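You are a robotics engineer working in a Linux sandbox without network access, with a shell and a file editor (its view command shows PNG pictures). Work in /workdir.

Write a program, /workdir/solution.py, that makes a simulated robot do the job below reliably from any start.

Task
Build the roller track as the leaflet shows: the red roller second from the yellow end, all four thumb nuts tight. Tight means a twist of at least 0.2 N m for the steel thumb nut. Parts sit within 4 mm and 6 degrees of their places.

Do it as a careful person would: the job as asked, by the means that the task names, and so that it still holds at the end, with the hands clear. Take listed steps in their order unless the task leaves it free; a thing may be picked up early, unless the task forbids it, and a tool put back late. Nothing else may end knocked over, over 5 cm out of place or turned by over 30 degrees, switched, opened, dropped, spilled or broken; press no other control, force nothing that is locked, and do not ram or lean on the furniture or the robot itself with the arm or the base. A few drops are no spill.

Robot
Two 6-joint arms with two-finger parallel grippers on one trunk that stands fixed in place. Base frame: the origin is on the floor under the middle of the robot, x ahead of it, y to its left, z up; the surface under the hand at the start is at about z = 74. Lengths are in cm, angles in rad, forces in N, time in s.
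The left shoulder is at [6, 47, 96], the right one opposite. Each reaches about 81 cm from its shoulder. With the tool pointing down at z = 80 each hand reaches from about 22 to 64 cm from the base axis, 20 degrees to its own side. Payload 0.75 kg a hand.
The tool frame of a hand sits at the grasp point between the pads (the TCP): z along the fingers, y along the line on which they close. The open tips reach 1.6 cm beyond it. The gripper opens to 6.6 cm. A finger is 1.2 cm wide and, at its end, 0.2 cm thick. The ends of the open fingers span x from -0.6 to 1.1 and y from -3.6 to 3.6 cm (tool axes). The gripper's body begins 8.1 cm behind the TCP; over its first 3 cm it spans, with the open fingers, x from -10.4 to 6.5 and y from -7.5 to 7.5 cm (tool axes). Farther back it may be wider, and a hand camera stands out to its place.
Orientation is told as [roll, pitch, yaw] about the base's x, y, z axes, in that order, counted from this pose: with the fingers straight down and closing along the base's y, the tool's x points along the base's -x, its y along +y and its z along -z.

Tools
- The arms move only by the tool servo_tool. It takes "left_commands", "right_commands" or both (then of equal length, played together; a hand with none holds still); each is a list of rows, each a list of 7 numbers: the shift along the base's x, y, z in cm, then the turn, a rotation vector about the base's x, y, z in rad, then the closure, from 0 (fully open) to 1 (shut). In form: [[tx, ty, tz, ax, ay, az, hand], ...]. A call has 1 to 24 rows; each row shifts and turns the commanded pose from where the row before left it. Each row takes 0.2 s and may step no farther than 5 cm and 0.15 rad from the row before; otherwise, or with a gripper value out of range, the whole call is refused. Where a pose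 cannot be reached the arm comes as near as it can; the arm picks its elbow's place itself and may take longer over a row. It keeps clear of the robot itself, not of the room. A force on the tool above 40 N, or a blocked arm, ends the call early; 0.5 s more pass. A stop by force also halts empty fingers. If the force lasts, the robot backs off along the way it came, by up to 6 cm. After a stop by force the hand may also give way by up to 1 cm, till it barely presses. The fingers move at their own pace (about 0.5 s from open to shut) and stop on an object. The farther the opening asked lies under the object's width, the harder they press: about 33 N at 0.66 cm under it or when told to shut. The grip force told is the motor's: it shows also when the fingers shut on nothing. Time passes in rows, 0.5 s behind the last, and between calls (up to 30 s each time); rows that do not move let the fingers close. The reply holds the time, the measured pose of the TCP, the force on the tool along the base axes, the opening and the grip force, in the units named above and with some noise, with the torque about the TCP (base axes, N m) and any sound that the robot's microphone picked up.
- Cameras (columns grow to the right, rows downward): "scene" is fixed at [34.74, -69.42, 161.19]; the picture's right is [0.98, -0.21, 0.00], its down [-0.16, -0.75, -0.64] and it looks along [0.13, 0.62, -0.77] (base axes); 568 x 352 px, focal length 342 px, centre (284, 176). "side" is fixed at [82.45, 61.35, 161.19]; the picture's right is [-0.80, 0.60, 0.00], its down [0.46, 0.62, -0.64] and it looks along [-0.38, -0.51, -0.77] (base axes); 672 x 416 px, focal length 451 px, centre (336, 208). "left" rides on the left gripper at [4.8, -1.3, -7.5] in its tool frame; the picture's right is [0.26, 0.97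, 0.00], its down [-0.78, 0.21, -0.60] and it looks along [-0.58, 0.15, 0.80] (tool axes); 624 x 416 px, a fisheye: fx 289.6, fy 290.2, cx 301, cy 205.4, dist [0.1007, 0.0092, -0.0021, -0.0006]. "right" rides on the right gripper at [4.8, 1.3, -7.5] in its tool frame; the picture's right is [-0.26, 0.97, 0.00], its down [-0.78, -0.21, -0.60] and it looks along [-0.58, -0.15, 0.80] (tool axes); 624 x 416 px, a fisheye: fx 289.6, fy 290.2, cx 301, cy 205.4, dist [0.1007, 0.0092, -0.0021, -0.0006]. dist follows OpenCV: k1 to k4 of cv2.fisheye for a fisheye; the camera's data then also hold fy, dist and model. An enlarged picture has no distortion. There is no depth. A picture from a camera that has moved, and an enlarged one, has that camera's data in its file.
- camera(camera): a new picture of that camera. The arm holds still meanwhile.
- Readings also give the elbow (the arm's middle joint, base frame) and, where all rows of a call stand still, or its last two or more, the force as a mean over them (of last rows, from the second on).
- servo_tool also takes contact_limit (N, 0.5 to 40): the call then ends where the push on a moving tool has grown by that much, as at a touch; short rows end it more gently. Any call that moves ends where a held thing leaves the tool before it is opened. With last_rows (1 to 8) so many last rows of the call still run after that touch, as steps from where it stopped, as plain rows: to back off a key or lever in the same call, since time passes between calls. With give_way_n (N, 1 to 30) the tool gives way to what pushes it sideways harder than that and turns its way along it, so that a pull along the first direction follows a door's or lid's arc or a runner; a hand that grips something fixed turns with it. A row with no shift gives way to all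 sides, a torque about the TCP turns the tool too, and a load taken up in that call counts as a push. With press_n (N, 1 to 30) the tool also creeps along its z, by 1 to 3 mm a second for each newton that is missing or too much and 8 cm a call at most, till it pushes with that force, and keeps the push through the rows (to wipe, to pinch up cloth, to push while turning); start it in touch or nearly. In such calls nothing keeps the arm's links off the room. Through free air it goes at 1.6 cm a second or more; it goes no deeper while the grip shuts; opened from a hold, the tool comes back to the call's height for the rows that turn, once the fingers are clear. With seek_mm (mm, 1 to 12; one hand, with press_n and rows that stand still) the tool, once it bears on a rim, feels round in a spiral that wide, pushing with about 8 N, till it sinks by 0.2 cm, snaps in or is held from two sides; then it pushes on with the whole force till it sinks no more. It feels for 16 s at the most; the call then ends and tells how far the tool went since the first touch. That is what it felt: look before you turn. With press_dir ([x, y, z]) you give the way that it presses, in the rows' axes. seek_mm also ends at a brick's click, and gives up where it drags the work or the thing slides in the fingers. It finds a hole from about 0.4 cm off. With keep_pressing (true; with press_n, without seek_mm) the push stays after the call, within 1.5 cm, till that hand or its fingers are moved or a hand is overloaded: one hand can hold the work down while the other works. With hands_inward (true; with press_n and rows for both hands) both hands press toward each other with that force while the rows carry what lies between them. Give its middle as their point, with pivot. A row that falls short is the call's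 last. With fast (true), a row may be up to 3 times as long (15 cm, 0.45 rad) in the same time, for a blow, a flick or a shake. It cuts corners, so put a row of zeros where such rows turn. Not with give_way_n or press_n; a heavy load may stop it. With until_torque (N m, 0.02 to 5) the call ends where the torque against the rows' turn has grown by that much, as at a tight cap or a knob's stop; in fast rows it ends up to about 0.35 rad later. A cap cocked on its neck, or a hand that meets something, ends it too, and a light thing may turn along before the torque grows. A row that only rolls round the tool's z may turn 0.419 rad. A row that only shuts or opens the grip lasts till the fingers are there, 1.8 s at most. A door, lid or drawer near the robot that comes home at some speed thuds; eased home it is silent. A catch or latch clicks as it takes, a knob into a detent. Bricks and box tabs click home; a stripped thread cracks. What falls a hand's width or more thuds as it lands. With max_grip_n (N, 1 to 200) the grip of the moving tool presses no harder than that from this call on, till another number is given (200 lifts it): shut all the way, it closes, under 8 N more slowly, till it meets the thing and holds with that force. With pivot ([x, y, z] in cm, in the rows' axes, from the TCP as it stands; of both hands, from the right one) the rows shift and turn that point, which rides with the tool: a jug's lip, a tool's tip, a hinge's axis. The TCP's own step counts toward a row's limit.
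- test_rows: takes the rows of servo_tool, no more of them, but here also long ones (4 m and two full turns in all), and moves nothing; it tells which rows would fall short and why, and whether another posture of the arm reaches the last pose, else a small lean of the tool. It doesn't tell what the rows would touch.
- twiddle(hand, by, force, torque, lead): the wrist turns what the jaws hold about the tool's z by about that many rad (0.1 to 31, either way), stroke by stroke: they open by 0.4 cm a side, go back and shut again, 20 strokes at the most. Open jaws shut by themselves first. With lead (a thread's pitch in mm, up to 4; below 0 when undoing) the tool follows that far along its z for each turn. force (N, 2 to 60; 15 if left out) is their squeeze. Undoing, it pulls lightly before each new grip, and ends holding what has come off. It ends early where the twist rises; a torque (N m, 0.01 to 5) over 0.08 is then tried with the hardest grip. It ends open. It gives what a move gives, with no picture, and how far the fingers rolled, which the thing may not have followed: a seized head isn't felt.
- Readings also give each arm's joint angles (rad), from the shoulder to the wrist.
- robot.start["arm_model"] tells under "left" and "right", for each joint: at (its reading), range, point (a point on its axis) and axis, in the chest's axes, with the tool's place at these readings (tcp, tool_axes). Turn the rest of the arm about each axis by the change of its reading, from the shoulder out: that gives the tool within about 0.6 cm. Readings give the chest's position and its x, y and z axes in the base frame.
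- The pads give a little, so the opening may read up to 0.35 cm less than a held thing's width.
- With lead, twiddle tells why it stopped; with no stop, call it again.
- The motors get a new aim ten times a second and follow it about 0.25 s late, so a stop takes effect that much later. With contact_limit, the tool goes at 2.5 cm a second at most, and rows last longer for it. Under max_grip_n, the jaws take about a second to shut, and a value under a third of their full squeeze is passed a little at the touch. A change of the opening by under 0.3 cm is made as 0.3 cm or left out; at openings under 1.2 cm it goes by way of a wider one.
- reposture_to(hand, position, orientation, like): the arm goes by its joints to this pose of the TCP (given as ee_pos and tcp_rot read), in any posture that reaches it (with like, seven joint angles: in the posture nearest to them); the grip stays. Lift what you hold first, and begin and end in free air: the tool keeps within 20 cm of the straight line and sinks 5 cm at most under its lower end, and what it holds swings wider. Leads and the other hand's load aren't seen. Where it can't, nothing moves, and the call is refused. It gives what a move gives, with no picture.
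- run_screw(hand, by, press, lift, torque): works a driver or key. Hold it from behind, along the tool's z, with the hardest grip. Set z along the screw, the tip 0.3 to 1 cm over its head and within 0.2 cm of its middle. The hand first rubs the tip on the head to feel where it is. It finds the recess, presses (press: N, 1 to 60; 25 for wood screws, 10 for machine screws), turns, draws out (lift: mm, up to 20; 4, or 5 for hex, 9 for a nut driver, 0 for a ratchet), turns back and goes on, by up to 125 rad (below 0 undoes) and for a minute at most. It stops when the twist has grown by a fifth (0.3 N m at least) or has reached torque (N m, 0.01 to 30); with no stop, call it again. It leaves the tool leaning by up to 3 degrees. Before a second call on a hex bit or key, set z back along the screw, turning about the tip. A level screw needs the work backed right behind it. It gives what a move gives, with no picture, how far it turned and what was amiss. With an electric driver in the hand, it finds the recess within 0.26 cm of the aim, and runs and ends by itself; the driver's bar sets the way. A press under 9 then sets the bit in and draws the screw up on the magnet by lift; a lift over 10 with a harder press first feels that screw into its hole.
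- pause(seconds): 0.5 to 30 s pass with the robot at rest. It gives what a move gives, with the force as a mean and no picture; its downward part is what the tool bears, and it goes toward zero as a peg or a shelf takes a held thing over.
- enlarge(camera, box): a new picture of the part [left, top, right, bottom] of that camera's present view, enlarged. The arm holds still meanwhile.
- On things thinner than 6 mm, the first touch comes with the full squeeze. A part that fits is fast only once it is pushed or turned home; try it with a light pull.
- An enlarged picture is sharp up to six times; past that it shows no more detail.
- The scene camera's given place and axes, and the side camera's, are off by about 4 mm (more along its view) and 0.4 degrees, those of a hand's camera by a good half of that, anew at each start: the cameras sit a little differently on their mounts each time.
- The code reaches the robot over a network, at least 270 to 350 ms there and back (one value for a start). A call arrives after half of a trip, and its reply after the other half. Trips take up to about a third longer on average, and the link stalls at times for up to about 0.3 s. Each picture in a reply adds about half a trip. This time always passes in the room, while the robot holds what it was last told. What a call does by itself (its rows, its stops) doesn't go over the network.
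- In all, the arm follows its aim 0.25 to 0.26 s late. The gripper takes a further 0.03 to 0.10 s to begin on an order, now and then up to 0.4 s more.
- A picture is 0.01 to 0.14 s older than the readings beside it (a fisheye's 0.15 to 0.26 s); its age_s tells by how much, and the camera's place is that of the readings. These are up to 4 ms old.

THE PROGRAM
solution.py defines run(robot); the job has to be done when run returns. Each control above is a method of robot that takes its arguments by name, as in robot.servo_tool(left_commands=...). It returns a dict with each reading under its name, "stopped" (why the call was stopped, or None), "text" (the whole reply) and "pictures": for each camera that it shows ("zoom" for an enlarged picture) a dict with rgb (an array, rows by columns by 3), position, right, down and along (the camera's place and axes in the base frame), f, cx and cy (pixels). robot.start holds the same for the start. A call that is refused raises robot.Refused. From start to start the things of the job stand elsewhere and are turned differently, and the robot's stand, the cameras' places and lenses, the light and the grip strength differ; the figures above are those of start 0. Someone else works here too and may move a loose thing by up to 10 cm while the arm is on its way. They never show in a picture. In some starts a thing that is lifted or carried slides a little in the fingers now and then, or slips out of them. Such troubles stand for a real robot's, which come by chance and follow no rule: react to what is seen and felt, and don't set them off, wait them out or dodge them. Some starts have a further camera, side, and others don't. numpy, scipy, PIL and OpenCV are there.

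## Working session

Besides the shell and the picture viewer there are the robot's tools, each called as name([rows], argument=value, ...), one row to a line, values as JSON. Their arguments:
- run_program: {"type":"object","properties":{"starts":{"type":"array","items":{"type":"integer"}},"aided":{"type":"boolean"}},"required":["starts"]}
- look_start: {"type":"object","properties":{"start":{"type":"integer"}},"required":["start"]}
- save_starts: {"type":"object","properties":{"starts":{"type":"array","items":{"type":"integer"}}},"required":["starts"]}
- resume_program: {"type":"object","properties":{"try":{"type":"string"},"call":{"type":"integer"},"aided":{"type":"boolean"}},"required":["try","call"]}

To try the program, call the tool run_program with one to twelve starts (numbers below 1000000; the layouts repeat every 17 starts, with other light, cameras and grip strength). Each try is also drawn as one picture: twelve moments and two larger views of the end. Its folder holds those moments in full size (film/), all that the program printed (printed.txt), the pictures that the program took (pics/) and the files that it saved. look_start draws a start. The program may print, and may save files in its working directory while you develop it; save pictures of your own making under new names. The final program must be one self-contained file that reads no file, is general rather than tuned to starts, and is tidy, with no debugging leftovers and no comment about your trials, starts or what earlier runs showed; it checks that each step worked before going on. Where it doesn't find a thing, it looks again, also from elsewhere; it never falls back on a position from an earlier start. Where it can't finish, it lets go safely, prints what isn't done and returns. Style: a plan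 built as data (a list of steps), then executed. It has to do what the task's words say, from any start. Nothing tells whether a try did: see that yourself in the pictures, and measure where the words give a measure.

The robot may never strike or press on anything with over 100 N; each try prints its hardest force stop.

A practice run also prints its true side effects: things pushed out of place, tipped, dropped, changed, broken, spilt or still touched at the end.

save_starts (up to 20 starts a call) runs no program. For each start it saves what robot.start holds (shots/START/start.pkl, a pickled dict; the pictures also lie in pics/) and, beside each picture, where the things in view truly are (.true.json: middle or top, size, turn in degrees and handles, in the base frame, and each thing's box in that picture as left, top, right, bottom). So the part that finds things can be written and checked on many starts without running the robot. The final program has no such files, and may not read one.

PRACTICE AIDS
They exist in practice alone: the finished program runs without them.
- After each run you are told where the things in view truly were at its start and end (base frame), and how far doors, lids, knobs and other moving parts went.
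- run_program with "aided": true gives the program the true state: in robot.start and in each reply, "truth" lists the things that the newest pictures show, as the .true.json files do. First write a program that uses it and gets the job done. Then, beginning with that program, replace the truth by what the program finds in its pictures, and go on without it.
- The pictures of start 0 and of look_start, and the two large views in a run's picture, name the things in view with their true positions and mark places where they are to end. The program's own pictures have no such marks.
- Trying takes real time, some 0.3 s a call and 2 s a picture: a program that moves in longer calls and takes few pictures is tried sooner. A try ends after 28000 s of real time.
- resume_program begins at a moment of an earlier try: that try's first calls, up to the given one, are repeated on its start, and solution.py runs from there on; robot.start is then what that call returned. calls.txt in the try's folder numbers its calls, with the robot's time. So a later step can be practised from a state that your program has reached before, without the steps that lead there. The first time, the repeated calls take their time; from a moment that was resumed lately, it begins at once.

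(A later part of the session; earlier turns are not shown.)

run_program(starts=[101,102,103,104,105,106,107,108,109,110,111,112], aided=true)

```text
start 101: the program ran to its end; ended at 145 s after 114 calls; force stops 0; side effects: none; picture: runs/005_start101/film.png
truly, at the start (base frame, cm): track frame middle [52.6, 2.0, 78.0], turned -87.0 degrees; plain roller middle [53.7, 37.0, 76.1], turned -101.0 degrees; plain roller middle [52.6, 31.1, 76.1], turned -101.0 degrees; plain roller middle [57.7, -28.3, 76.1], turned -129.0 degrees; plain roller middle [53.9, -33.0, 76.1], turned -129.0 degrees; brake roller middle [51.5, 25.3, 76.1], turned -101.0 degrees; plain roller middle [50.1, -37.7, 76.1], turned -129.0 degrees; guide rail middle [30.4, 4.5, 75.1], turned -90.0 degrees; guide rail middle [34.5, -11.0, 75.1], turned -91.0 degrees; end stop middle [37.5, 35.6, 76.3], turned 178.0 degrees; entry block middle [31.2, 34.2, 75.3], turned -14.0 degrees; steel thumb nut middle [34.5, -32.8, 74.7], turned -25.0 degrees; steel thumb nut middle [28.0, -30.4, 74.7], turned 85.0 degrees; steel thumb nut middle [28.2, -20.5, 74.7], turned -16.0 degrees; steel thumb nut middle [34.5, -42.4, 74.7], turned 148.0 degrees; roller rest middle [53.9, -33.0, 74.5], turned -129.0 degrees
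truly, at the end (base frame, cm): track frame middle [52.6, 2.0, 78.0], turned -87.0 degrees; plain roller middle [53.7, 37.0, 76.1], turned -101.0 degrees; plain roller middle [52.6, 31.1, 76.1], turned -101.0 degrees; plain roller middle [57.7, -28.3, 76.1], turned -129.0 degrees; plain roller middle [53.9, -33.0, 76.1], turned -129.0 degrees; brake roller middle [51.5, 25.3, 76.1], turned -101.0 degrees; plain roller middle [50.1, -37.7, 76.1], turned -129.0 degrees; guide rail middle [30.4, 4.5, 75.1], turned -90.0 degrees; guide rail middle [34.5, -11.0, 75.1], turned -91.0 degrees; end stop middle [37.5, 35.6, 76.3], turned 178.0 degrees; entry block middle [31.2, 34.2, 75.3], turned -14.0 degrees; steel thumb nut middle [34.5, -32.8, 74.7], turned -25.0 degrees; steel thumb nut middle [28.0, -30.4, 74.7], turned 85.0 degrees; steel thumb nut middle [28.2, -20.5, 74.7], turned -16.0 degrees; steel thumb nut middle [34.5, -42.4, 74.7], turned 148.0 degrees; roller rest middle [52.6, 31.1, 74.5], turned -101.0 degrees
end 365.87055253982544

start 102: the program ran to its end; ended at 151 s after 114 calls; force stops 0; side effects: none; picture: runs/005_start102/film.png
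truly, at the start (base frame, cm): track frame middle [54.4, 0.6, 78.0], turned -87.0 degrees; plain roller middle [64.3, 37.8, 76.1], turned -127.0 degrees; plain roller middle [60.7, 33.0, 76.1], turned -127.0 degrees; plain roller middle [60.6, -27.1, 76.1], turned -71.0 degrees; plain roller middle [62.5, -32.8, 76.1], turned -71.0 degrees; brake roller middle [57.1, 28.1, 76.1], turned -127.0 degrees; plain roller middle [64.4, -38.5, 76.1], turned -71.0 degrees; guide rail middle [32.0, -0.6, 75.1], turned -88.0 degrees; guide rail middle [36.8, 0.8, 75.1], turned -89.0 degrees; end stop middle [40.1, 38.7, 76.3], turned -91.0 degrees; entry block middle [36.1, 28.8, 75.3], turned -136.0 degrees; steel thumb nut middle [35.3, -27.3, 74.7], turned 8.0 degrees; steel thumb nut middle [45.9, -25.2, 74.7], turned 80.0 degrees; steel thumb nut middle [35.3, -22.5, 74.7], turned 21.0 degrees; steel thumb nut middle [32.8, -40.5, 74.7], turned -155.0 degrees; roller rest middle [62.5, -32.8, 74.5], turned -71.0 degrees
truly, at the end (base frame, cm): track frame middle [54.4, 0.6, 78.0], turned -87.0 degrees; plain roller middle [64.3, 37.8, 76.1], turned -127.0 degrees; plain roller middle [60.7, 33.0, 76.1], turned -127.0 degrees; plain roller middle [60.6, -27.1, 76.1], turned -71.0 degrees; plain roller middle [62.5, -32.8, 76.1], turned -71.0 degrees; brake roller middle [57.1, 28.1, 76.1], turned -127.0 degrees; plain roller middle [64.4, -38.5, 76.1], turned -71.0 degrees; guide rail middle [32.0, -0.6, 75.1], turned -88.0 degrees; guide rail middle [36.8, 0.8, 75.1], turned -89.0 degrees; end stop middle [40.1, 38.7, 76.3], turned -91.0 degrees; entry block middle [36.1, 28.8, 75.3], turned -136.0 degrees; steel thumb nut middle [35.3, -27.3, 74.7], turned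 8.0 degrees; steel thumb nut middle [45.9, -25.2, 74.7], turned 80.0 degrees; steel thumb nut middle [35.3, -22.5, 74.7], turned 21.0 degrees; steel thumb nut middle [32.8, -40.5, 74.7], turned -155.0 degrees; roller rest middle [60.7, 33.0, 74.5], turned -127.0 degrees
end 352.05320405960083

start 103: the program ran to its end; ended at 151 s after 114 calls; force stops 0; side effects: none; picture: runs/005_start103/film.png
truly, at the start (base frame, cm): track frame middle [59.6, -2.6, 78.0], turned -86.0 degrees; plain roller middle [58.6, 33.8, 76.1], turned -93.0 degrees; plain roller middle [58.3, 27.8, 76.1], turned -93.0 degrees; plain roller middle [51.0, -29.6, 76.1], turned -83.0 degrees; plain roller middle [51.8, -35.6, 76.1], turned -83.0 degrees; brake roller middle [57.9, 21.9, 76.1], turned -93.0 degrees; plain roller middle [52.5, -41.5, 76.1], turned -83.0 degrees; guide rail middle [34.8, -6.0, 75.1], turned 94.0 degrees; guide rail middle [40.0, -4.0, 75.1], turned -90.0 degrees; end stop middle [36.2, 17.2, 76.3], turned 87.0 degrees; entry block middle [37.0, 28.5, 75.3], turned -39.0 degrees; steel thumb nut middle [39.1, -32.6, 74.7], turned -38.0 degrees; steel thumb nut middle [39.8, -40.0, 74.7], turned -12.0 degrees; steel thumb nut middle [45.6, -19.0, 74.7], turned -77.0 degrees; steel thumb nut middle [55.6, -53.3, 74.7], turned 140.0 degrees; roller rest middle [51.8, -35.6, 74.5], turned -83.0 degrees
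truly, at the end (base frame, cm): track frame middle [59.6, -2.6, 78.0], turned -86.0 degrees; plain roller middle [58.6, 33.8, 76.1], turned -93.0 degrees; plain roller middle [58.3, 27.8, 76.1], turned -93.0 degrees; plain roller middle [51.0, -29.6, 76.1], turned -83.0 degrees; plain roller middle [51.8, -35.6, 76.1], turned -83.0 degrees; brake roller middle [57.9, 21.9, 76.1], turned -93.0 degrees; plain roller middle [52.5, -41.5, 76.1], turned -83.0 degrees; guide rail middle [34.8, -6.0, 75.1], turned 94.0 degrees; guide rail middle [40.0, -4.0, 75.1], turned -90.0 degrees; end stop middle [36.2, 17.2, 76.3], turned 87.0 degrees; entry block middle [37.0, 28.5, 75.3], turned -39.0 degrees; steel thumb nut middle [39.1, -32.6, 74.7], turned -38.0 degrees; steel thumb nut middle [39.8, -40.0, 74.7], turned -12.0 degrees; steel thumb nut middle [45.6, -19.0, 74.7], turned -77.0 degrees; steel thumb nut middle [55.6, -53.3, 74.7], turned 140.0 degrees; roller rest middle [51.8, -35.6, 74.5], turned -83.0 degrees
end 364.4920127391815

start 104: the program ran to its end; ended at 152 s after 114 calls; force stops 0; side effects: none; picture: runs/005_start104/film.png
truly, at the start (base frame, cm): track frame middle [49.4, 11.1, 78.0], turned -94.0 degrees; plain roller middle [56.0, 59.5, 75.5], turned 106.0 degrees; plain roller middle [52.6, 41.9, 76.1], turned -88.0 degrees; plain roller middle [51.1, -14.9, 76.1], turned -83.0 degrees; plain roller middle [51.8, -20.9, 76.1], turned -83.0 degrees; brake roller middle [52.8, 35.9, 76.1], turned -88.0 degrees; plain roller middle [52.6, -26.8, 76.1], turned -83.0 degrees; guide rail middle [31.1, 13.2, 75.1], turned -89.0 degrees; guide rail middle [35.0, 11.0, 75.1], turned -90.0 degrees; end stop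 middle [37.9, 39.8, 76.3], turned 144.0 degrees; entry block middle [29.5, 43.7, 75.3], turned 6.0 degrees; steel thumb nut middle [26.6, 1.2, 74.7], turned -9.0 degrees; steel thumb nut middle [51.0, -34.0, 74.7], turned 86.0 degrees; steel thumb nut middle [38.4, -14.6, 74.7], turned 21.0 degrees; steel thumb nut middle [38.9, -19.8, 74.7], turned -31.0 degrees; roller rest middle [51.8, -20.9, 74.5], turned -83.0 degrees
truly, at the end (base frame, cm): track frame middle [49.4, 11.1, 78.0], turned -94.0 degrees; plain roller middle [63.6, 59.7, 75.5], turned 106.0 degrees; plain roller middle [52.6, 41.9, 76.1], turned -88.0 degrees; plain roller middle [51.1, -14.9, 76.1], turned -83.0 degrees; plain roller middle [51.8, -20.9, 76.1], turned -83.0 degrees; brake roller middle [52.8, 35.9, 76.1], turned -88.0 degrees; plain roller middle [52.6, -26.8, 76.1], turned -83.0 degrees; guide rail middle [31.1, 13.2, 75.1], turned -89.0 degrees; guide rail middle [35.0, 11.0, 75.1], turned -90.0 degrees; end stop middle [37.9, 39.8, 76.3], turned 144.0 degrees; entry block middle [29.5, 43.7, 75.3], turned 6.0 degrees; steel thumb nut middle [26.6, 1.2, 74.7], turned -9.0 degrees; steel thumb nut middle [51.0, -34.0, 74.7], turned 86.0 degrees; steel thumb nut middle [38.4, -14.6, 74.7], turned 21.0 degrees; steel thumb nut middle [38.9, -19.8, 74.7], turned -31.0 degrees; roller rest middle [51.8, -20.9, 74.5], turned -83.0 degrees
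end 366.2540853023529

start 105: the program ran to its end; ended at 155 s after 114 calls; force stops 0; side effects: none; picture: runs/005_start105/film.png
truly, at the start (base frame, cm): track frame middle [52.4, 2.9, 78.0], turned 87.0 degrees; plain roller middle [55.9, 44.2, 75.5], turned -98.0 degrees; plain roller middle [49.2, 30.8, 76.1], turned -91.0 degrees; plain roller middle [55.4, -23.2, 76.1], turned -108.0 degrees; plain roller middle [53.5, -28.9, 76.1], turned -108.0 degrees; brake roller middle [49.1, 24.8, 76.1], turned -91.0 degrees; plain roller middle [51.7, -34.6, 76.1], turned -108.0 degrees; guide rail middle [27.5, 1.9, 75.1], turned -91.0 degrees; guide rail middle [34.4, 2.6, 75.1], turned -86.0 degrees; end stop middle [36.0, 27.5, 76.3], turned -8.0 degrees; entry block middle [28.8, 33.5, 75.3], turned 15.0 degrees; steel thumb nut middle [38.3, -27.4, 74.7], turned 64.0 degrees; steel thumb nut middle [31.0, -37.4, 74.7], turned -32.0 degrees; steel thumb nut middle [32.2, -21.1, 74.7], turned 178.0 degrees; steel thumb nut middle [53.3, -43.8, 74.7], turned -54.0 degrees; roller rest middle [53.5, -28.9, 74.5], turned -108.0 degrees
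truly, at the end (base frame, cm): track frame middle [52.4, 2.9, 78.0], turned 87.0 degrees; plain roller middle [55.9, 44.2, 75.5], turned -98.0 degrees; plain roller middle [49.2, 30.8, 76.1], turned -91.0 degrees; plain roller middle [55.4, -23.2, 76.1], turned -108.0 degrees; plain roller middle [53.5, -28.9, 76.1], turned -108.0 degrees; brake roller middle [49.1, 24.8, 76.1], turned -91.0 degrees; plain roller middle [51.7, -34.6, 76.1], turned -108.0 degrees; guide rail middle [25.4, 6.4, 75.1], turned -90.0 degrees; guide rail middle [34.4, 2.6, 75.1], turned -86.0 degrees; end stop middle [36.0, 27.5, 76.3], turned -8.0 degrees; entry block middle [28.8, 33.5, 75.3], turned 15.0 degrees; steel thumb nut middle [38.3, -27.4, 74.7], turned 64.0 degrees; steel thumb nut middle [31.0, -37.4, 74.7], turned -32.0 degrees; steel thumb nut middle [32.2, -21.1, 74.7], turned 178.0 degrees; steel thumb nut middle [53.3, -43.8, 74.7], turned -54.0 degrees; roller rest middle [49.2, 30.8, 74.5], turned -91.0 degrees
end 353.9538781642914

start 106: the program ran to its end; ended at 146 s after 114 calls; force stops 0; side effects: none; picture: runs/005_start106/film.png
truly, at the start (base frame, cm): track frame middle [53.7, 11.3, 78.0], turned -88.0 degrees; plain roller middle [54.4, 46.3, 76.1], turned -87.0 degrees; plain roller middle [54.7, 40.4, 76.1], turned -87.0 degrees; plain roller middle [63.9, -17.0, 76.1], turned -95.0 degrees; plain roller middle [63.4, -22.9, 76.1], turned -95.0 degrees; brake roller middle [55.0, 34.4, 76.1], turned -87.0 degrees; plain roller middle [62.9, -28.9, 76.1], turned -95.0 degrees; guide rail middle [33.4, 20.4, 75.1], turned -97.0 degrees; guide rail middle [40.4, 3.0, 75.1], turned -90.0 degrees; end stop middle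 [40.2, 38.5, 76.3], turned 180.0 degrees; entry block middle [59.3, 60.4, 75.3], turned 135.0 degrees; steel thumb nut middle [33.1, -0.2, 74.7], turned -22.0 degrees; steel thumb nut middle [40.1, -18.4, 74.7], turned -18.0 degrees; steel thumb nut middle [34.9, -18.4, 74.7], turned -112.0 degrees; steel thumb nut middle [35.3, -23.8, 74.7], turned 136.0 degrees; roller rest middle [63.4, -22.9, 74.5], turned -95.0 degrees
truly, at the end (base frame, cm): track frame middle [53.7, 11.3, 78.0], turned -88.0 degrees; plain roller middle [54.4, 46.3, 76.1], turned -87.0 degrees; plain roller middle [54.7, 40.4, 76.1], turned -87.0 degrees; plain roller middle [63.9, -17.0, 76.1], turned -95.0 degrees; plain roller middle [63.4, -22.9, 76.1], turned -95.0 degrees; brake roller middle [55.0, 34.4, 76.1], turned -87.0 degrees; plain roller middle [62.9, -28.9, 76.1], turned -95.0 degrees; guide rail middle [33.4, 20.4, 75.1], turned -97.0 degrees; guide rail middle [40.4, 3.0, 75.1], turned -90.0 degrees; end stop middle [40.2, 38.5, 76.3], turned 180.0 degrees; entry block middle [59.3, 60.4, 75.3], turned 135.0 degrees; steel thumb nut middle [33.1, -0.2, 74.7], turned -22.0 degrees; steel thumb nut middle [40.1, -18.4, 74.7], turned -18.0 degrees; steel thumb nut middle [34.9, -18.4, 74.7], turned -112.0 degrees; steel thumb nut middle [35.3, -23.8, 74.7], turned 136.0 degrees; roller rest middle [54.7, 40.4, 74.5], turned -87.0 degrees
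end 342.28598642349243

start 107: the program ran to its end; ended at 154 s after 114 calls; force stops 0; side effects: none; picture: runs/005_start107/film.png
truly, at the start (base frame, cm): track frame middle [53.3, -5.5, 78.0], turned -89.0 degrees; plain roller middle [48.1, 44.3, 75.5], turned 10.0 degrees; plain roller middle [56.7, 22.5, 76.1], turned -87.0 degrees; plain roller middle [59.5, -29.3, 76.1], turned -109.0 degrees; plain roller middle [57.5, -35.0, 76.1], turned -109.0 degrees; brake roller middle [57.0, 16.6, 76.1], turned -87.0 degrees; plain roller middle [55.5, -40.7, 76.1], turned -109.0 degrees; guide rail middle [33.8, -1.5, 75.1], turned 88.0 degrees; guide rail middle [39.2, -4.5, 75.1], turned -90.0 degrees; end stop middle [41.5, 21.5, 76.3], turned -164.0 degrees; entry block middle [31.9, 25.2, 75.3], turned 9.0 degrees; steel thumb nut middle [32.2, -22.1, 74.7], turned 10.0 degrees; steel thumb nut middle [31.8, -35.7, 74.7], turned -140.0 degrees; steel thumb nut middle [38.5, -24.7, 74.7], turned 175.0 degrees; steel thumb nut middle [37.5, -33.2, 74.7], turned -66.0 degrees; roller rest middle [57.5, -35.0, 74.5], turned -109.0 degrees
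truly, at the end (base frame, cm): track frame middle [53.3, -5.5, 78.0], turned -89.0 degrees; plain roller middle [48.1, 44.3, 75.5], turned 10.0 degrees; plain roller middle [56.7, 22.5, 76.1], turned -87.0 degrees; plain roller middle [59.5, -29.3, 76.1], turned -109.0 degrees; plain roller middle [57.5, -35.0, 76.1], turned -109.0 degrees; brake roller middle [57.0, 16.6, 76.1], turned -87.0 degrees; plain roller middle [55.5, -40.7, 76.1], turned -109.0 degrees; guide rail middle [33.8, -1.5, 75.1], turned 88.0 degrees; guide rail middle [39.2, -4.5, 75.1], turned -90.0 degrees; end stop middle [41.5, 21.5, 76.3], turned -164.0 degrees; entry block middle [31.9, 25.2, 75.3], turned 9.0 degrees; steel thumb nut middle [30.7, -28.3, 74.7], turned 8.0 degrees; steel thumb nut middle [31.8, -35.7, 74.7], turned -140.0 degrees; steel thumb nut middle [38.5, -24.7, 74.7], turned 175.0 degrees; steel thumb nut middle [37.5, -33.2, 74.7], turned -66.0 degrees; roller rest middle [56.7, 22.5, 74.5], turned -87.0 degrees
end 346.66636657714844

start 108: the program ran to its end; ended at 149 s after 114 calls; force stops 0; side effects: none; picture: runs/005_start108/film.png
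truly, at the start (base frame, cm): track frame middle [55.1, -3.3, 78.0], turned -81.0 degrees; plain roller middle [48.4, 42.5, 75.5], turned 102.0 degrees; plain roller middle [55.5, 26.0, 76.1], turned -90.0 degrees; plain roller middle [63.2, -27.6, 76.1], turned -81.0 degrees; plain roller middle [64.2, -33.5, 76.1], turned -81.0 degrees; brake roller middle [55.5, 20.0, 76.1], turned -90.0 degrees; plain roller middle [65.1, -39.5, 76.1], turned -81.0 degrees; guide rail middle [31.6, -0.1, 75.1], turned -91.0 degrees; guide rail middle [39.6, -9.9, 75.1], turned -88.0 degrees; end stop middle [43.9, 23.6, 76.3], turned 2.0 degrees; entry block middle [36.7, 26.6, 75.3], turned 148.0 degrees; steel thumb nut middle [38.6, -34.8, 74.7], turned -8.0 degrees; steel thumb nut middle [41.6, -30.5, 74.7], turned -179.0 degrees; steel thumb nut middle [33.1, -27.1, 74.7], turned -151.0 degrees; steel thumb nut middle [49.8, -45.1, 74.7], turned 17.0 degrees; roller rest middle [55.5, 26.0, 74.5], turned -90.0 degrees
truly, at the end (base frame, cm): track frame middle [55.1, -3.3, 78.0], turned -81.0 degrees; plain roller middle [48.4, 42.5, 75.5], turned 102.0 degrees; plain roller middle [55.5, 26.0, 76.1], turned -90.0 degrees; plain roller middle [63.2, -27.6, 76.1], turned -81.0 degrees; plain roller middle [64.2, -33.5, 76.1], turned -81.0 degrees; brake roller middle [55.5, 20.0, 76.1], turned -90.0 degrees; plain roller middle [65.1, -39.5, 76.1], turned -81.0 degrees; guide rail middle [31.6, -0.1, 75.1], turned -91.0 degrees; guide rail middle [39.6, -9.9, 75.1], turned -88.0 degrees; end stop middle [43.9, 23.6, 76.3], turned 2.0 degrees; entry block middle [36.7, 26.6, 75.3], turned 148.0 degrees; steel thumb nut middle [38.6, -34.8, 74.7], turned -8.0 degrees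; steel thumb nut middle [41.6, -30.5, 74.7], turned -179.0 degrees; steel thumb nut middle [33.1, -27.1, 74.7], turned -151.0 degrees; steel thumb nut middle [49.8, -45.1, 74.7], turned 17.0 degrees; roller rest middle [55.5, 26.0, 74.5], turned -90.0 degrees
end 352.70871591567993

start 109: the program ran to its end; ended at 152 s after 114 calls; force stops 0; side effects: none; picture: runs/005_start109/film.png
truly, at the start (base frame, cm): track frame middle [54.1, 12.1, 78.0], turned -94.0 degrees; plain roller middle [62.2, 57.2, 75.5], turned -75.0 degrees; plain roller middle [49.4, 40.6, 76.1], turned -84.0 degrees; plain roller middle [58.4, -16.2, 76.1], turned -84.0 degrees; plain roller middle [59.0, -22.2, 76.1], turned -84.0 degrees; brake roller middle [49.9, 34.6, 76.1], turned -84.0 degrees; plain roller middle [59.5, -28.1, 76.1], turned -84.0 degrees; guide rail middle [27.6, 11.1, 75.1], turned -91.0 degrees; guide rail middle [37.2, 8.5, 75.1], turned -96.0 degrees; end stop middle [37.7, 37.5, 76.3], turned -4.0 degrees; entry block middle [29.5, 36.8, 75.3], turned -21.0 degrees; steel thumb nut middle [29.7, -21.6, 74.7], turned 176.0 degrees; steel thumb nut middle [36.2, -35.4, 74.7], turned 63.0 degrees; steel thumb nut middle [26.9, -12.1, 74.7], turned 78.0 degrees; steel thumb nut middle [35.2, -26.1, 74.7], turned 59.0 degrees; roller rest middle [59.0, -22.2, 74.5], turned -84.0 degrees
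truly, at the end (base frame, cm): track frame middle [54.1, 12.1, 78.0], turned -94.0 degrees; plain roller middle [62.2, 57.2, 75.5], turned -75.0 degrees; plain roller middle [49.4, 40.6, 76.1], turned -84.0 degrees; plain roller middle [58.4, -16.2, 76.1], turned -84.0 degrees; plain roller middle [59.0, -22.2, 76.1], turned -84.0 degrees; brake roller middle [49.9, 34.6, 76.1], turned -84.0 degrees; plain roller middle [59.5, -28.1, 76.1], turned -84.0 degrees; guide rail middle [27.6, 11.1, 75.1], turned -91.0 degrees; guide rail middle [37.2, 8.5, 75.1], turned -96.0 degrees; end stop middle [37.7, 37.5, 76.3], turned -4.0 degrees; entry block middle [29.5, 36.8, 75.3], turned -21.0 degrees; steel thumb nut middle [33.9, -13.8, 74.7], turned 174.0 degrees; steel thumb nut middle [36.2, -35.4, 74.7], turned 63.0 degrees; steel thumb nut middle [26.9, -12.1, 74.7], turned 78.0 degrees; steel thumb nut middle [35.2, -26.1, 74.7], turned 59.0 degrees; roller rest middle [49.4, 40.6, 74.5], turned -84.0 degrees
end 359.33591198921204

start 110: the program ran to its end; ended at 151 s after 114 calls; force stops 0; side effects: none; picture: runs/005_start110/film.png
truly, at the start (base frame, cm): track frame middle [53.6, 7.6, 78.0], turned -96.0 degrees; plain roller middle [53.4, 44.7, 76.1], turned -95.0 degrees; plain roller middle [52.9, 38.7, 76.1], turned -95.0 degrees; plain roller middle [57.4, -20.0, 76.1], turned -91.0 degrees; plain roller middle [57.3, -26.0, 76.1], turned -91.0 degrees; brake roller middle [52.4, 32.7, 76.1], turned -95.0 degrees; plain roller middle [57.2, -32.0, 76.1], turned -91.0 degrees; guide rail middle [29.9, 5.1, 75.1], turned -87.0 degrees; guide rail middle [37.3, 6.4, 75.1], turned -93.0 degrees; end stop middle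 [34.6, 31.5, 76.3], turned 94.0 degrees; entry block middle [33.0, 43.2, 75.3], turned 159.0 degrees; steel thumb nut middle [45.1, -15.9, 74.7], turned 102.0 degrees; steel thumb nut middle [26.9, -19.5, 74.7], turned -104.0 degrees; steel thumb nut middle [37.8, -24.8, 74.7], turned -34.0 degrees; steel thumb nut middle [42.4, -34.9, 74.7], turned -48.0 degrees; roller rest middle [57.3, -26.0, 74.5], turned -91.0 degrees
truly, at the end (base frame, cm): track frame middle [53.6, 7.6, 78.0], turned -96.0 degrees; plain roller middle [53.4, 44.7, 76.1], turned -95.0 degrees; plain roller middle [52.9, 38.7, 76.1], turned -95.0 degrees; plain roller middle [57.4, -20.0, 76.1], turned -91.0 degrees; plain roller middle [57.3, -26.0, 76.1], turned -91.0 degrees; brake roller middle [52.4, 32.7, 76.1], turned -95.0 degrees; plain roller middle [57.2, -32.0, 76.1], turned -91.0 degrees; guide rail middle [29.9, 5.1, 75.1], turned -87.0 degrees; guide rail middle [37.3, 6.4, 75.1], turned -93.0 degrees; end stop middle [34.6, 31.5, 76.3], turned 94.0 degrees; entry block middle [33.0, 43.2, 75.3], turned 159.0 degrees; steel thumb nut middle [45.1, -15.9, 74.7], turned 102.0 degrees; steel thumb nut middle [26.9, -19.5, 74.7], turned -104.0 degrees; steel thumb nut middle [37.8, -24.8, 74.7], turned -34.0 degrees; steel thumb nut middle [42.4, -34.9, 74.7], turned -48.0 degrees; roller rest middle [52.9, 38.7, 74.5], turned -95.0 degrees
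end 365.7581536769867

start 111: the program ran to its end; ended at 150 s after 114 calls; force stops 0; side effects: none; picture: runs/005_start111/film.png
truly, at the start (base frame, cm): track frame middle [52.7, -0.7, 78.0], turned -94.0 degrees; plain roller middle [48.4, 38.2, 76.1], turned -69.0 degrees; plain roller middle [50.5, 32.7, 76.1], turned -69.0 degrees; plain roller middle [57.1, -24.5, 76.1], turned -83.0 degrees; plain roller middle [57.8, -30.4, 76.1], turned -83.0 degrees; brake roller middle [52.7, 27.1, 76.1], turned -69.0 degrees; plain roller middle [58.5, -36.4, 76.1], turned -83.0 degrees; guide rail middle [30.2, 0.4, 75.1], turned -94.0 degrees; guide rail middle [36.6, -0.7, 75.1], turned -85.0 degrees; end stop middle [37.2, 26.2, 76.3], turned 7.0 degrees; entry block middle [31.0, 34.2, 75.3], turned 10.0 degrees; steel thumb nut middle [39.6, -28.1, 74.7], turned -32.0 degrees; steel thumb nut middle [30.6, -38.2, 74.7], turned 141.0 degrees; steel thumb nut middle [34.5, -24.6, 74.7], turned -176.0 degrees; steel thumb nut middle [37.3, -32.8, 74.7], turned 90.0 degrees; roller rest middle [57.8, -30.4, 74.5], turned -83.0 degrees
truly, at the end (base frame, cm): track frame middle [52.7, -0.7, 78.0], turned -94.0 degrees; plain roller middle [48.4, 38.2, 76.1], turned -69.0 degrees; plain roller middle [50.5, 32.7, 76.1], turned -69.0 degrees; plain roller middle [57.1, -24.5, 76.1], turned -83.0 degrees; plain roller middle [57.8, -30.4, 76.1], turned -83.0 degrees; brake roller middle [52.7, 27.1, 76.1], turned -69.0 degrees; plain roller middle [58.5, -36.4, 76.1], turned -83.0 degrees; guide rail middle [30.2, 0.4, 75.1], turned -94.0 degrees; guide rail middle [36.6, -0.7, 75.1], turned -85.0 degrees; end stop middle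 [37.2, 26.2, 76.3], turned 7.0 degrees; entry block middle [31.0, 34.2, 75.3], turned 10.0 degrees; steel thumb nut middle [39.6, -28.1, 74.7], turned -32.0 degrees; steel thumb nut middle [30.6, -38.2, 74.7], turned 141.0 degrees; steel thumb nut middle [34.5, -24.6, 74.7], turned -176.0 degrees; steel thumb nut middle [37.3, -32.8, 74.7], turned 90.0 degrees; roller rest middle [50.5, 32.7, 74.5], turned -69.0 degrees
end 347.86566972732544

start 112: the program ran to its end; ended at 156 s after 114 calls; force stops 0; side effects: none; picture: runs/005_start112/film.png
truly, at the start (base frame, cm): track frame middle [49.2, -6.4, 78.0], turned -92.0 degrees; plain roller middle [52.6, 32.1, 76.1], turned -88.0 degrees; plain roller middle [52.8, 26.1, 76.1], turned -88.0 degrees; plain roller middle [51.8, -28.4, 76.1], turned -89.0 degrees; plain roller middle [51.9, -34.4, 76.1], turned -89.0 degrees; brake roller middle [53.1, 20.1, 76.1], turned -88.0 degrees; plain roller middle [56.7, -49.7, 75.5], turned 97.0 degrees; guide rail middle [29.5, -10.9, 75.1], turned -93.0 degrees; guide rail middle [35.9, -5.4, 75.1], turned -91.0 degrees; end stop middle [40.1, 36.8, 76.3], turned 170.0 degrees; entry block middle [34.6, 24.4, 75.3], turned 101.0 degrees; steel thumb nut middle [31.3, -33.7, 74.7], turned -75.0 degrees; steel thumb nut middle [41.4, -41.0, 74.7], turned 121.0 degrees; steel thumb nut middle [39.6, -31.8, 74.7], turned -66.0 degrees; steel thumb nut middle [34.2, -49.4, 74.7], turned 149.0 degrees; roller rest middle [51.9, -34.4, 74.5], turned -89.0 degrees
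truly, at the end (base frame, cm): track frame middle [49.2, -6.4, 78.0], turned -92.0 degrees; plain roller middle [52.6, 32.1, 76.1], turned -88.0 degrees; plain roller middle [52.8, 26.1, 76.1], turned -88.0 degrees; plain roller middle [51.8, -28.4, 76.1], turned -89.0 degrees; plain roller middle [51.9, -34.4, 76.1], turned -89.0 degrees; brake roller middle [53.1, 20.1, 76.1], turned -88.0 degrees; plain roller middle [56.7, -49.7, 75.5], turned 97.0 degrees; guide rail middle [29.5, -10.9, 75.1], turned -93.0 degrees; guide rail middle [35.9, -5.4, 75.1], turned -91.0 degrees; end stop middle [40.1, 36.8, 76.3], turned 170.0 degrees; entry block middle [34.6, 24.4, 75.3], turned 101.0 degrees; steel thumb nut middle [31.3, -33.7, 74.7], turned -75.0 degrees; steel thumb nut middle [41.4, -41.0, 74.7], turned 121.0 degrees; steel thumb nut middle [39.6, -31.8, 74.7], turned -66.0 degrees; steel thumb nut middle [34.2, -49.4, 74.7], turned 149.0 degrees; roller rest middle [51.9, -34.4, 74.5], turned -89.0 degrees
end 348.48498582839966
```

```bash
cd /workdir; ls runs; tail -qn 3 runs/005*/printed.txt; df -h /workdir
```

```text
001_start0
003_start10
004_start10
004_start27
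004_start44
005_start101
005_start102
005_start103
005_start104
005_start105
005_start106
005_start107
005_start108
005_start109
005_start110
005_start111
005_start112
end 365.87055253982544
end 352.05320405960083
end 364.4920127391815
end 366.2540853023529
end 353.9538781642914
end 342.28598642349243
end 346.66636657714844
end 352.70871591567993
end 359.33591198921204
end 365.7581536769867
end 347.86566972732544
end 348.48498582839966
Filesystem      Size  Used Avail Use% Mounted on
/dev/vda        252G  2.4G   79G   3% /
```

```bash
cd /workdir; cat > dev/mont.py <<'EOF'
import pickle,sys,numpy as np,cv2
def mont(ims,cols,path,sc=1.):
    h=max(i.shape[0] for i in ims); w=max(i.shape[1] for i in ims)
    ims=[cv2.copyMakeBorder(i,0,h-i.shape[0],0,w-i.shape[1],0) for i in ims]
    while len(ims)%cols: ims.append(np.zeros_like(ims[0]))
    M=np.vstack([np.hstack(ims[i:i+cols]) for i in range(0,len(ims),cols)])
    if sc!=1: M=cv2.resize(M,None,fx=sc,fy=sc,interpolation=cv2.INTER_AREA if sc<1 else cv2.INTER_CUBIC)
    cv2.imwrite(path,M)
def lab(im,t):
    im=im.copy(); cv2.putText(im,str(t),(4,im.shape[0]-8),0,0.55,(0,255,255),1,cv2.LINE_AA); return im
EOF
cd dev; python3 -c "
from mont import *
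L=pickle.load(open('../runs/005_start106/log.pkl','rb'))
g=lambda f:[lab(l['pic']['rgb'][:,:,::-1],l['tag']+l['cam']) for l in L if f(l)]
mont(g(lambda l:l['tag'].startswith('survey') and l['cam']=='right')+g(lambda l:l['tag'].startswith('survey') and l['cam']=='left')+g(lambda l:l['tag'].startswith('grip') and l['cam']=='right'),3,'/tmp/a.png',0.9)
mont(g(lambda l:l['box'] is not None and (l['cam']=='right' or l['tag']!='tips') and 'brake' not in l['tag']),3,'/tmp/b.png',0.9)
"
```

```text
(no output)
```

View /tmp/a.png

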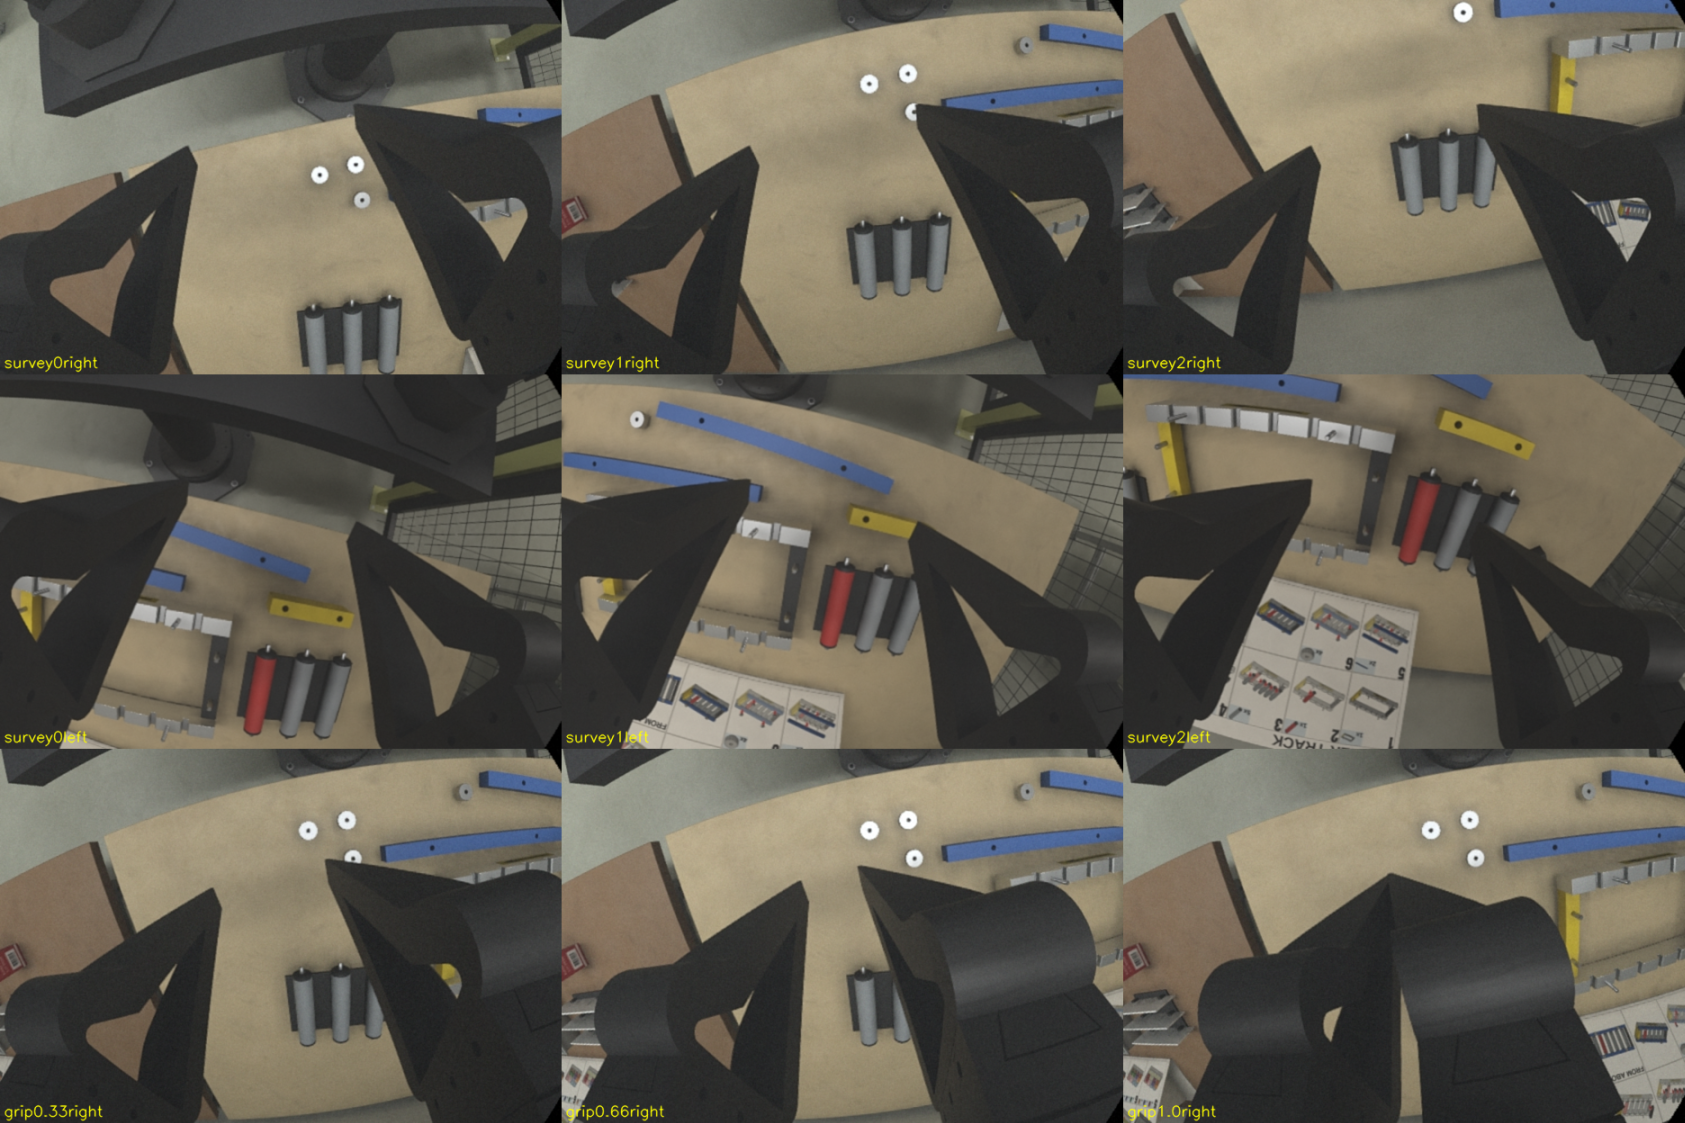

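View /tmp/b.png

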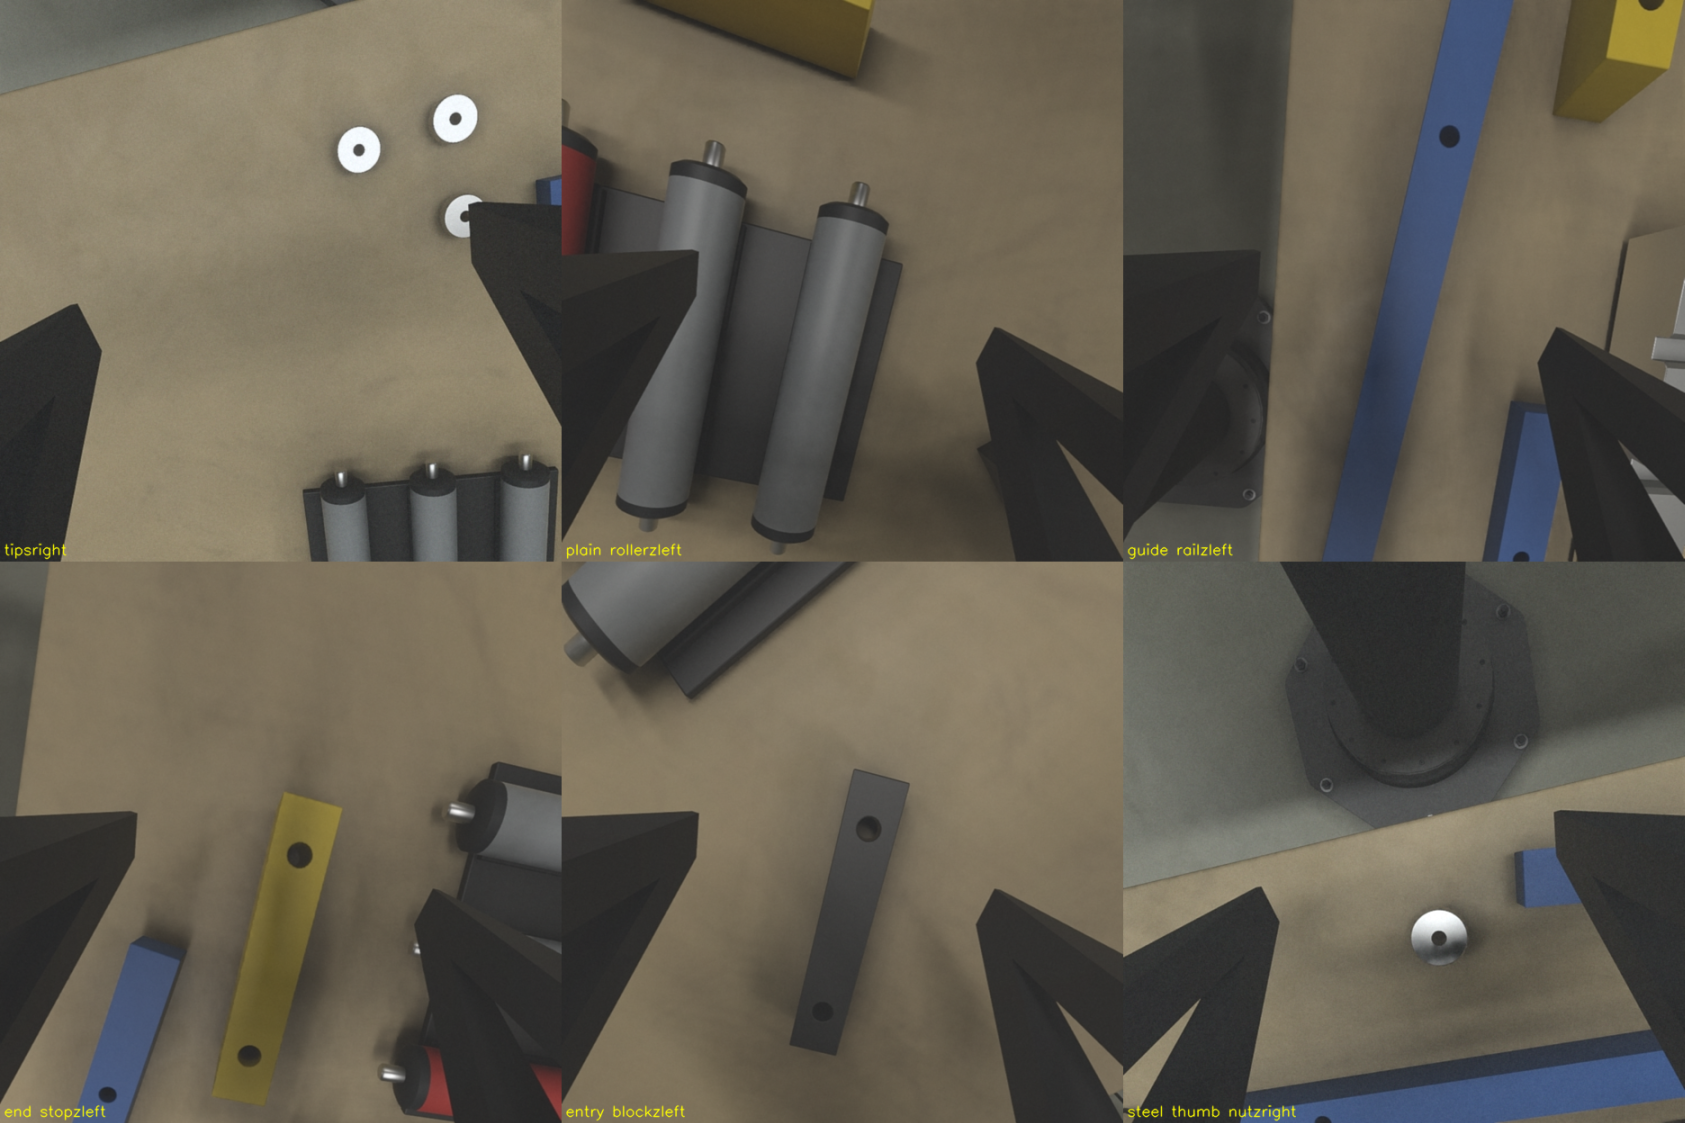

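```bash
cd /workdir/dev; cat > fing.py <<'EOF'
from geo import *
from mont import *
import glob
# mean finger silhouettes over starts (left mirrored onto right)
acc={}
for d in sorted(glob.glob('../runs/005*')):
    L=pickle.load(open(d+'/log.pkl','rb'))
    for l in L:
        if l['tag'] in('survey1','grip0.33','grip0.66','grip1.0'):
            im=l['pic']['rgb'].astype(np.float32)
            if l['cam']=='left': im=cv2.warpAffine(im,np.float32([[-1,0,602],[0,1,0]]),(624,416),borderMode=cv2.BORDER_REPLICATE)
            acc.setdefault(l['tag'],[]).append((im,l['read'][l['cam']+'_grip_width']))
out=[]
for k,v in acc.items():
    print(k,np.round([w for _,w in v][:8],2))
    m=np.mean([i for i,_ in v],0); m=np.clip(m*1.5,0,255).astype(np.uint8)[:,:,::-1].copy()
    for x in range(0,624,50): cv2.line(m,(x,0),(x,415),(0,160,0) if x%100 else (0,255,255),1)
    for y in range(0,416,50): cv2.line(m,(0,y),(623,y),(0,160,0) if y%100 else (0,255,255),1)
    out.append(m)
mont(out,2,'/tmp/a.png',1.25)
EOF
python3 fing.py
```

```text
survey1 [6.6  6.6  6.59 6.59 6.6  6.6  6.59 6.59]
grip0.33 [4.39 4.39 4.41 4.41 4.39 4.39 4.4  4.4 ]
grip0.66 [2.21 2.21 2.2  2.2  2.21 2.21 2.18 2.18]
grip1.0 [0. 0. 0. 0. 0. 0. 0. 0.]
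```

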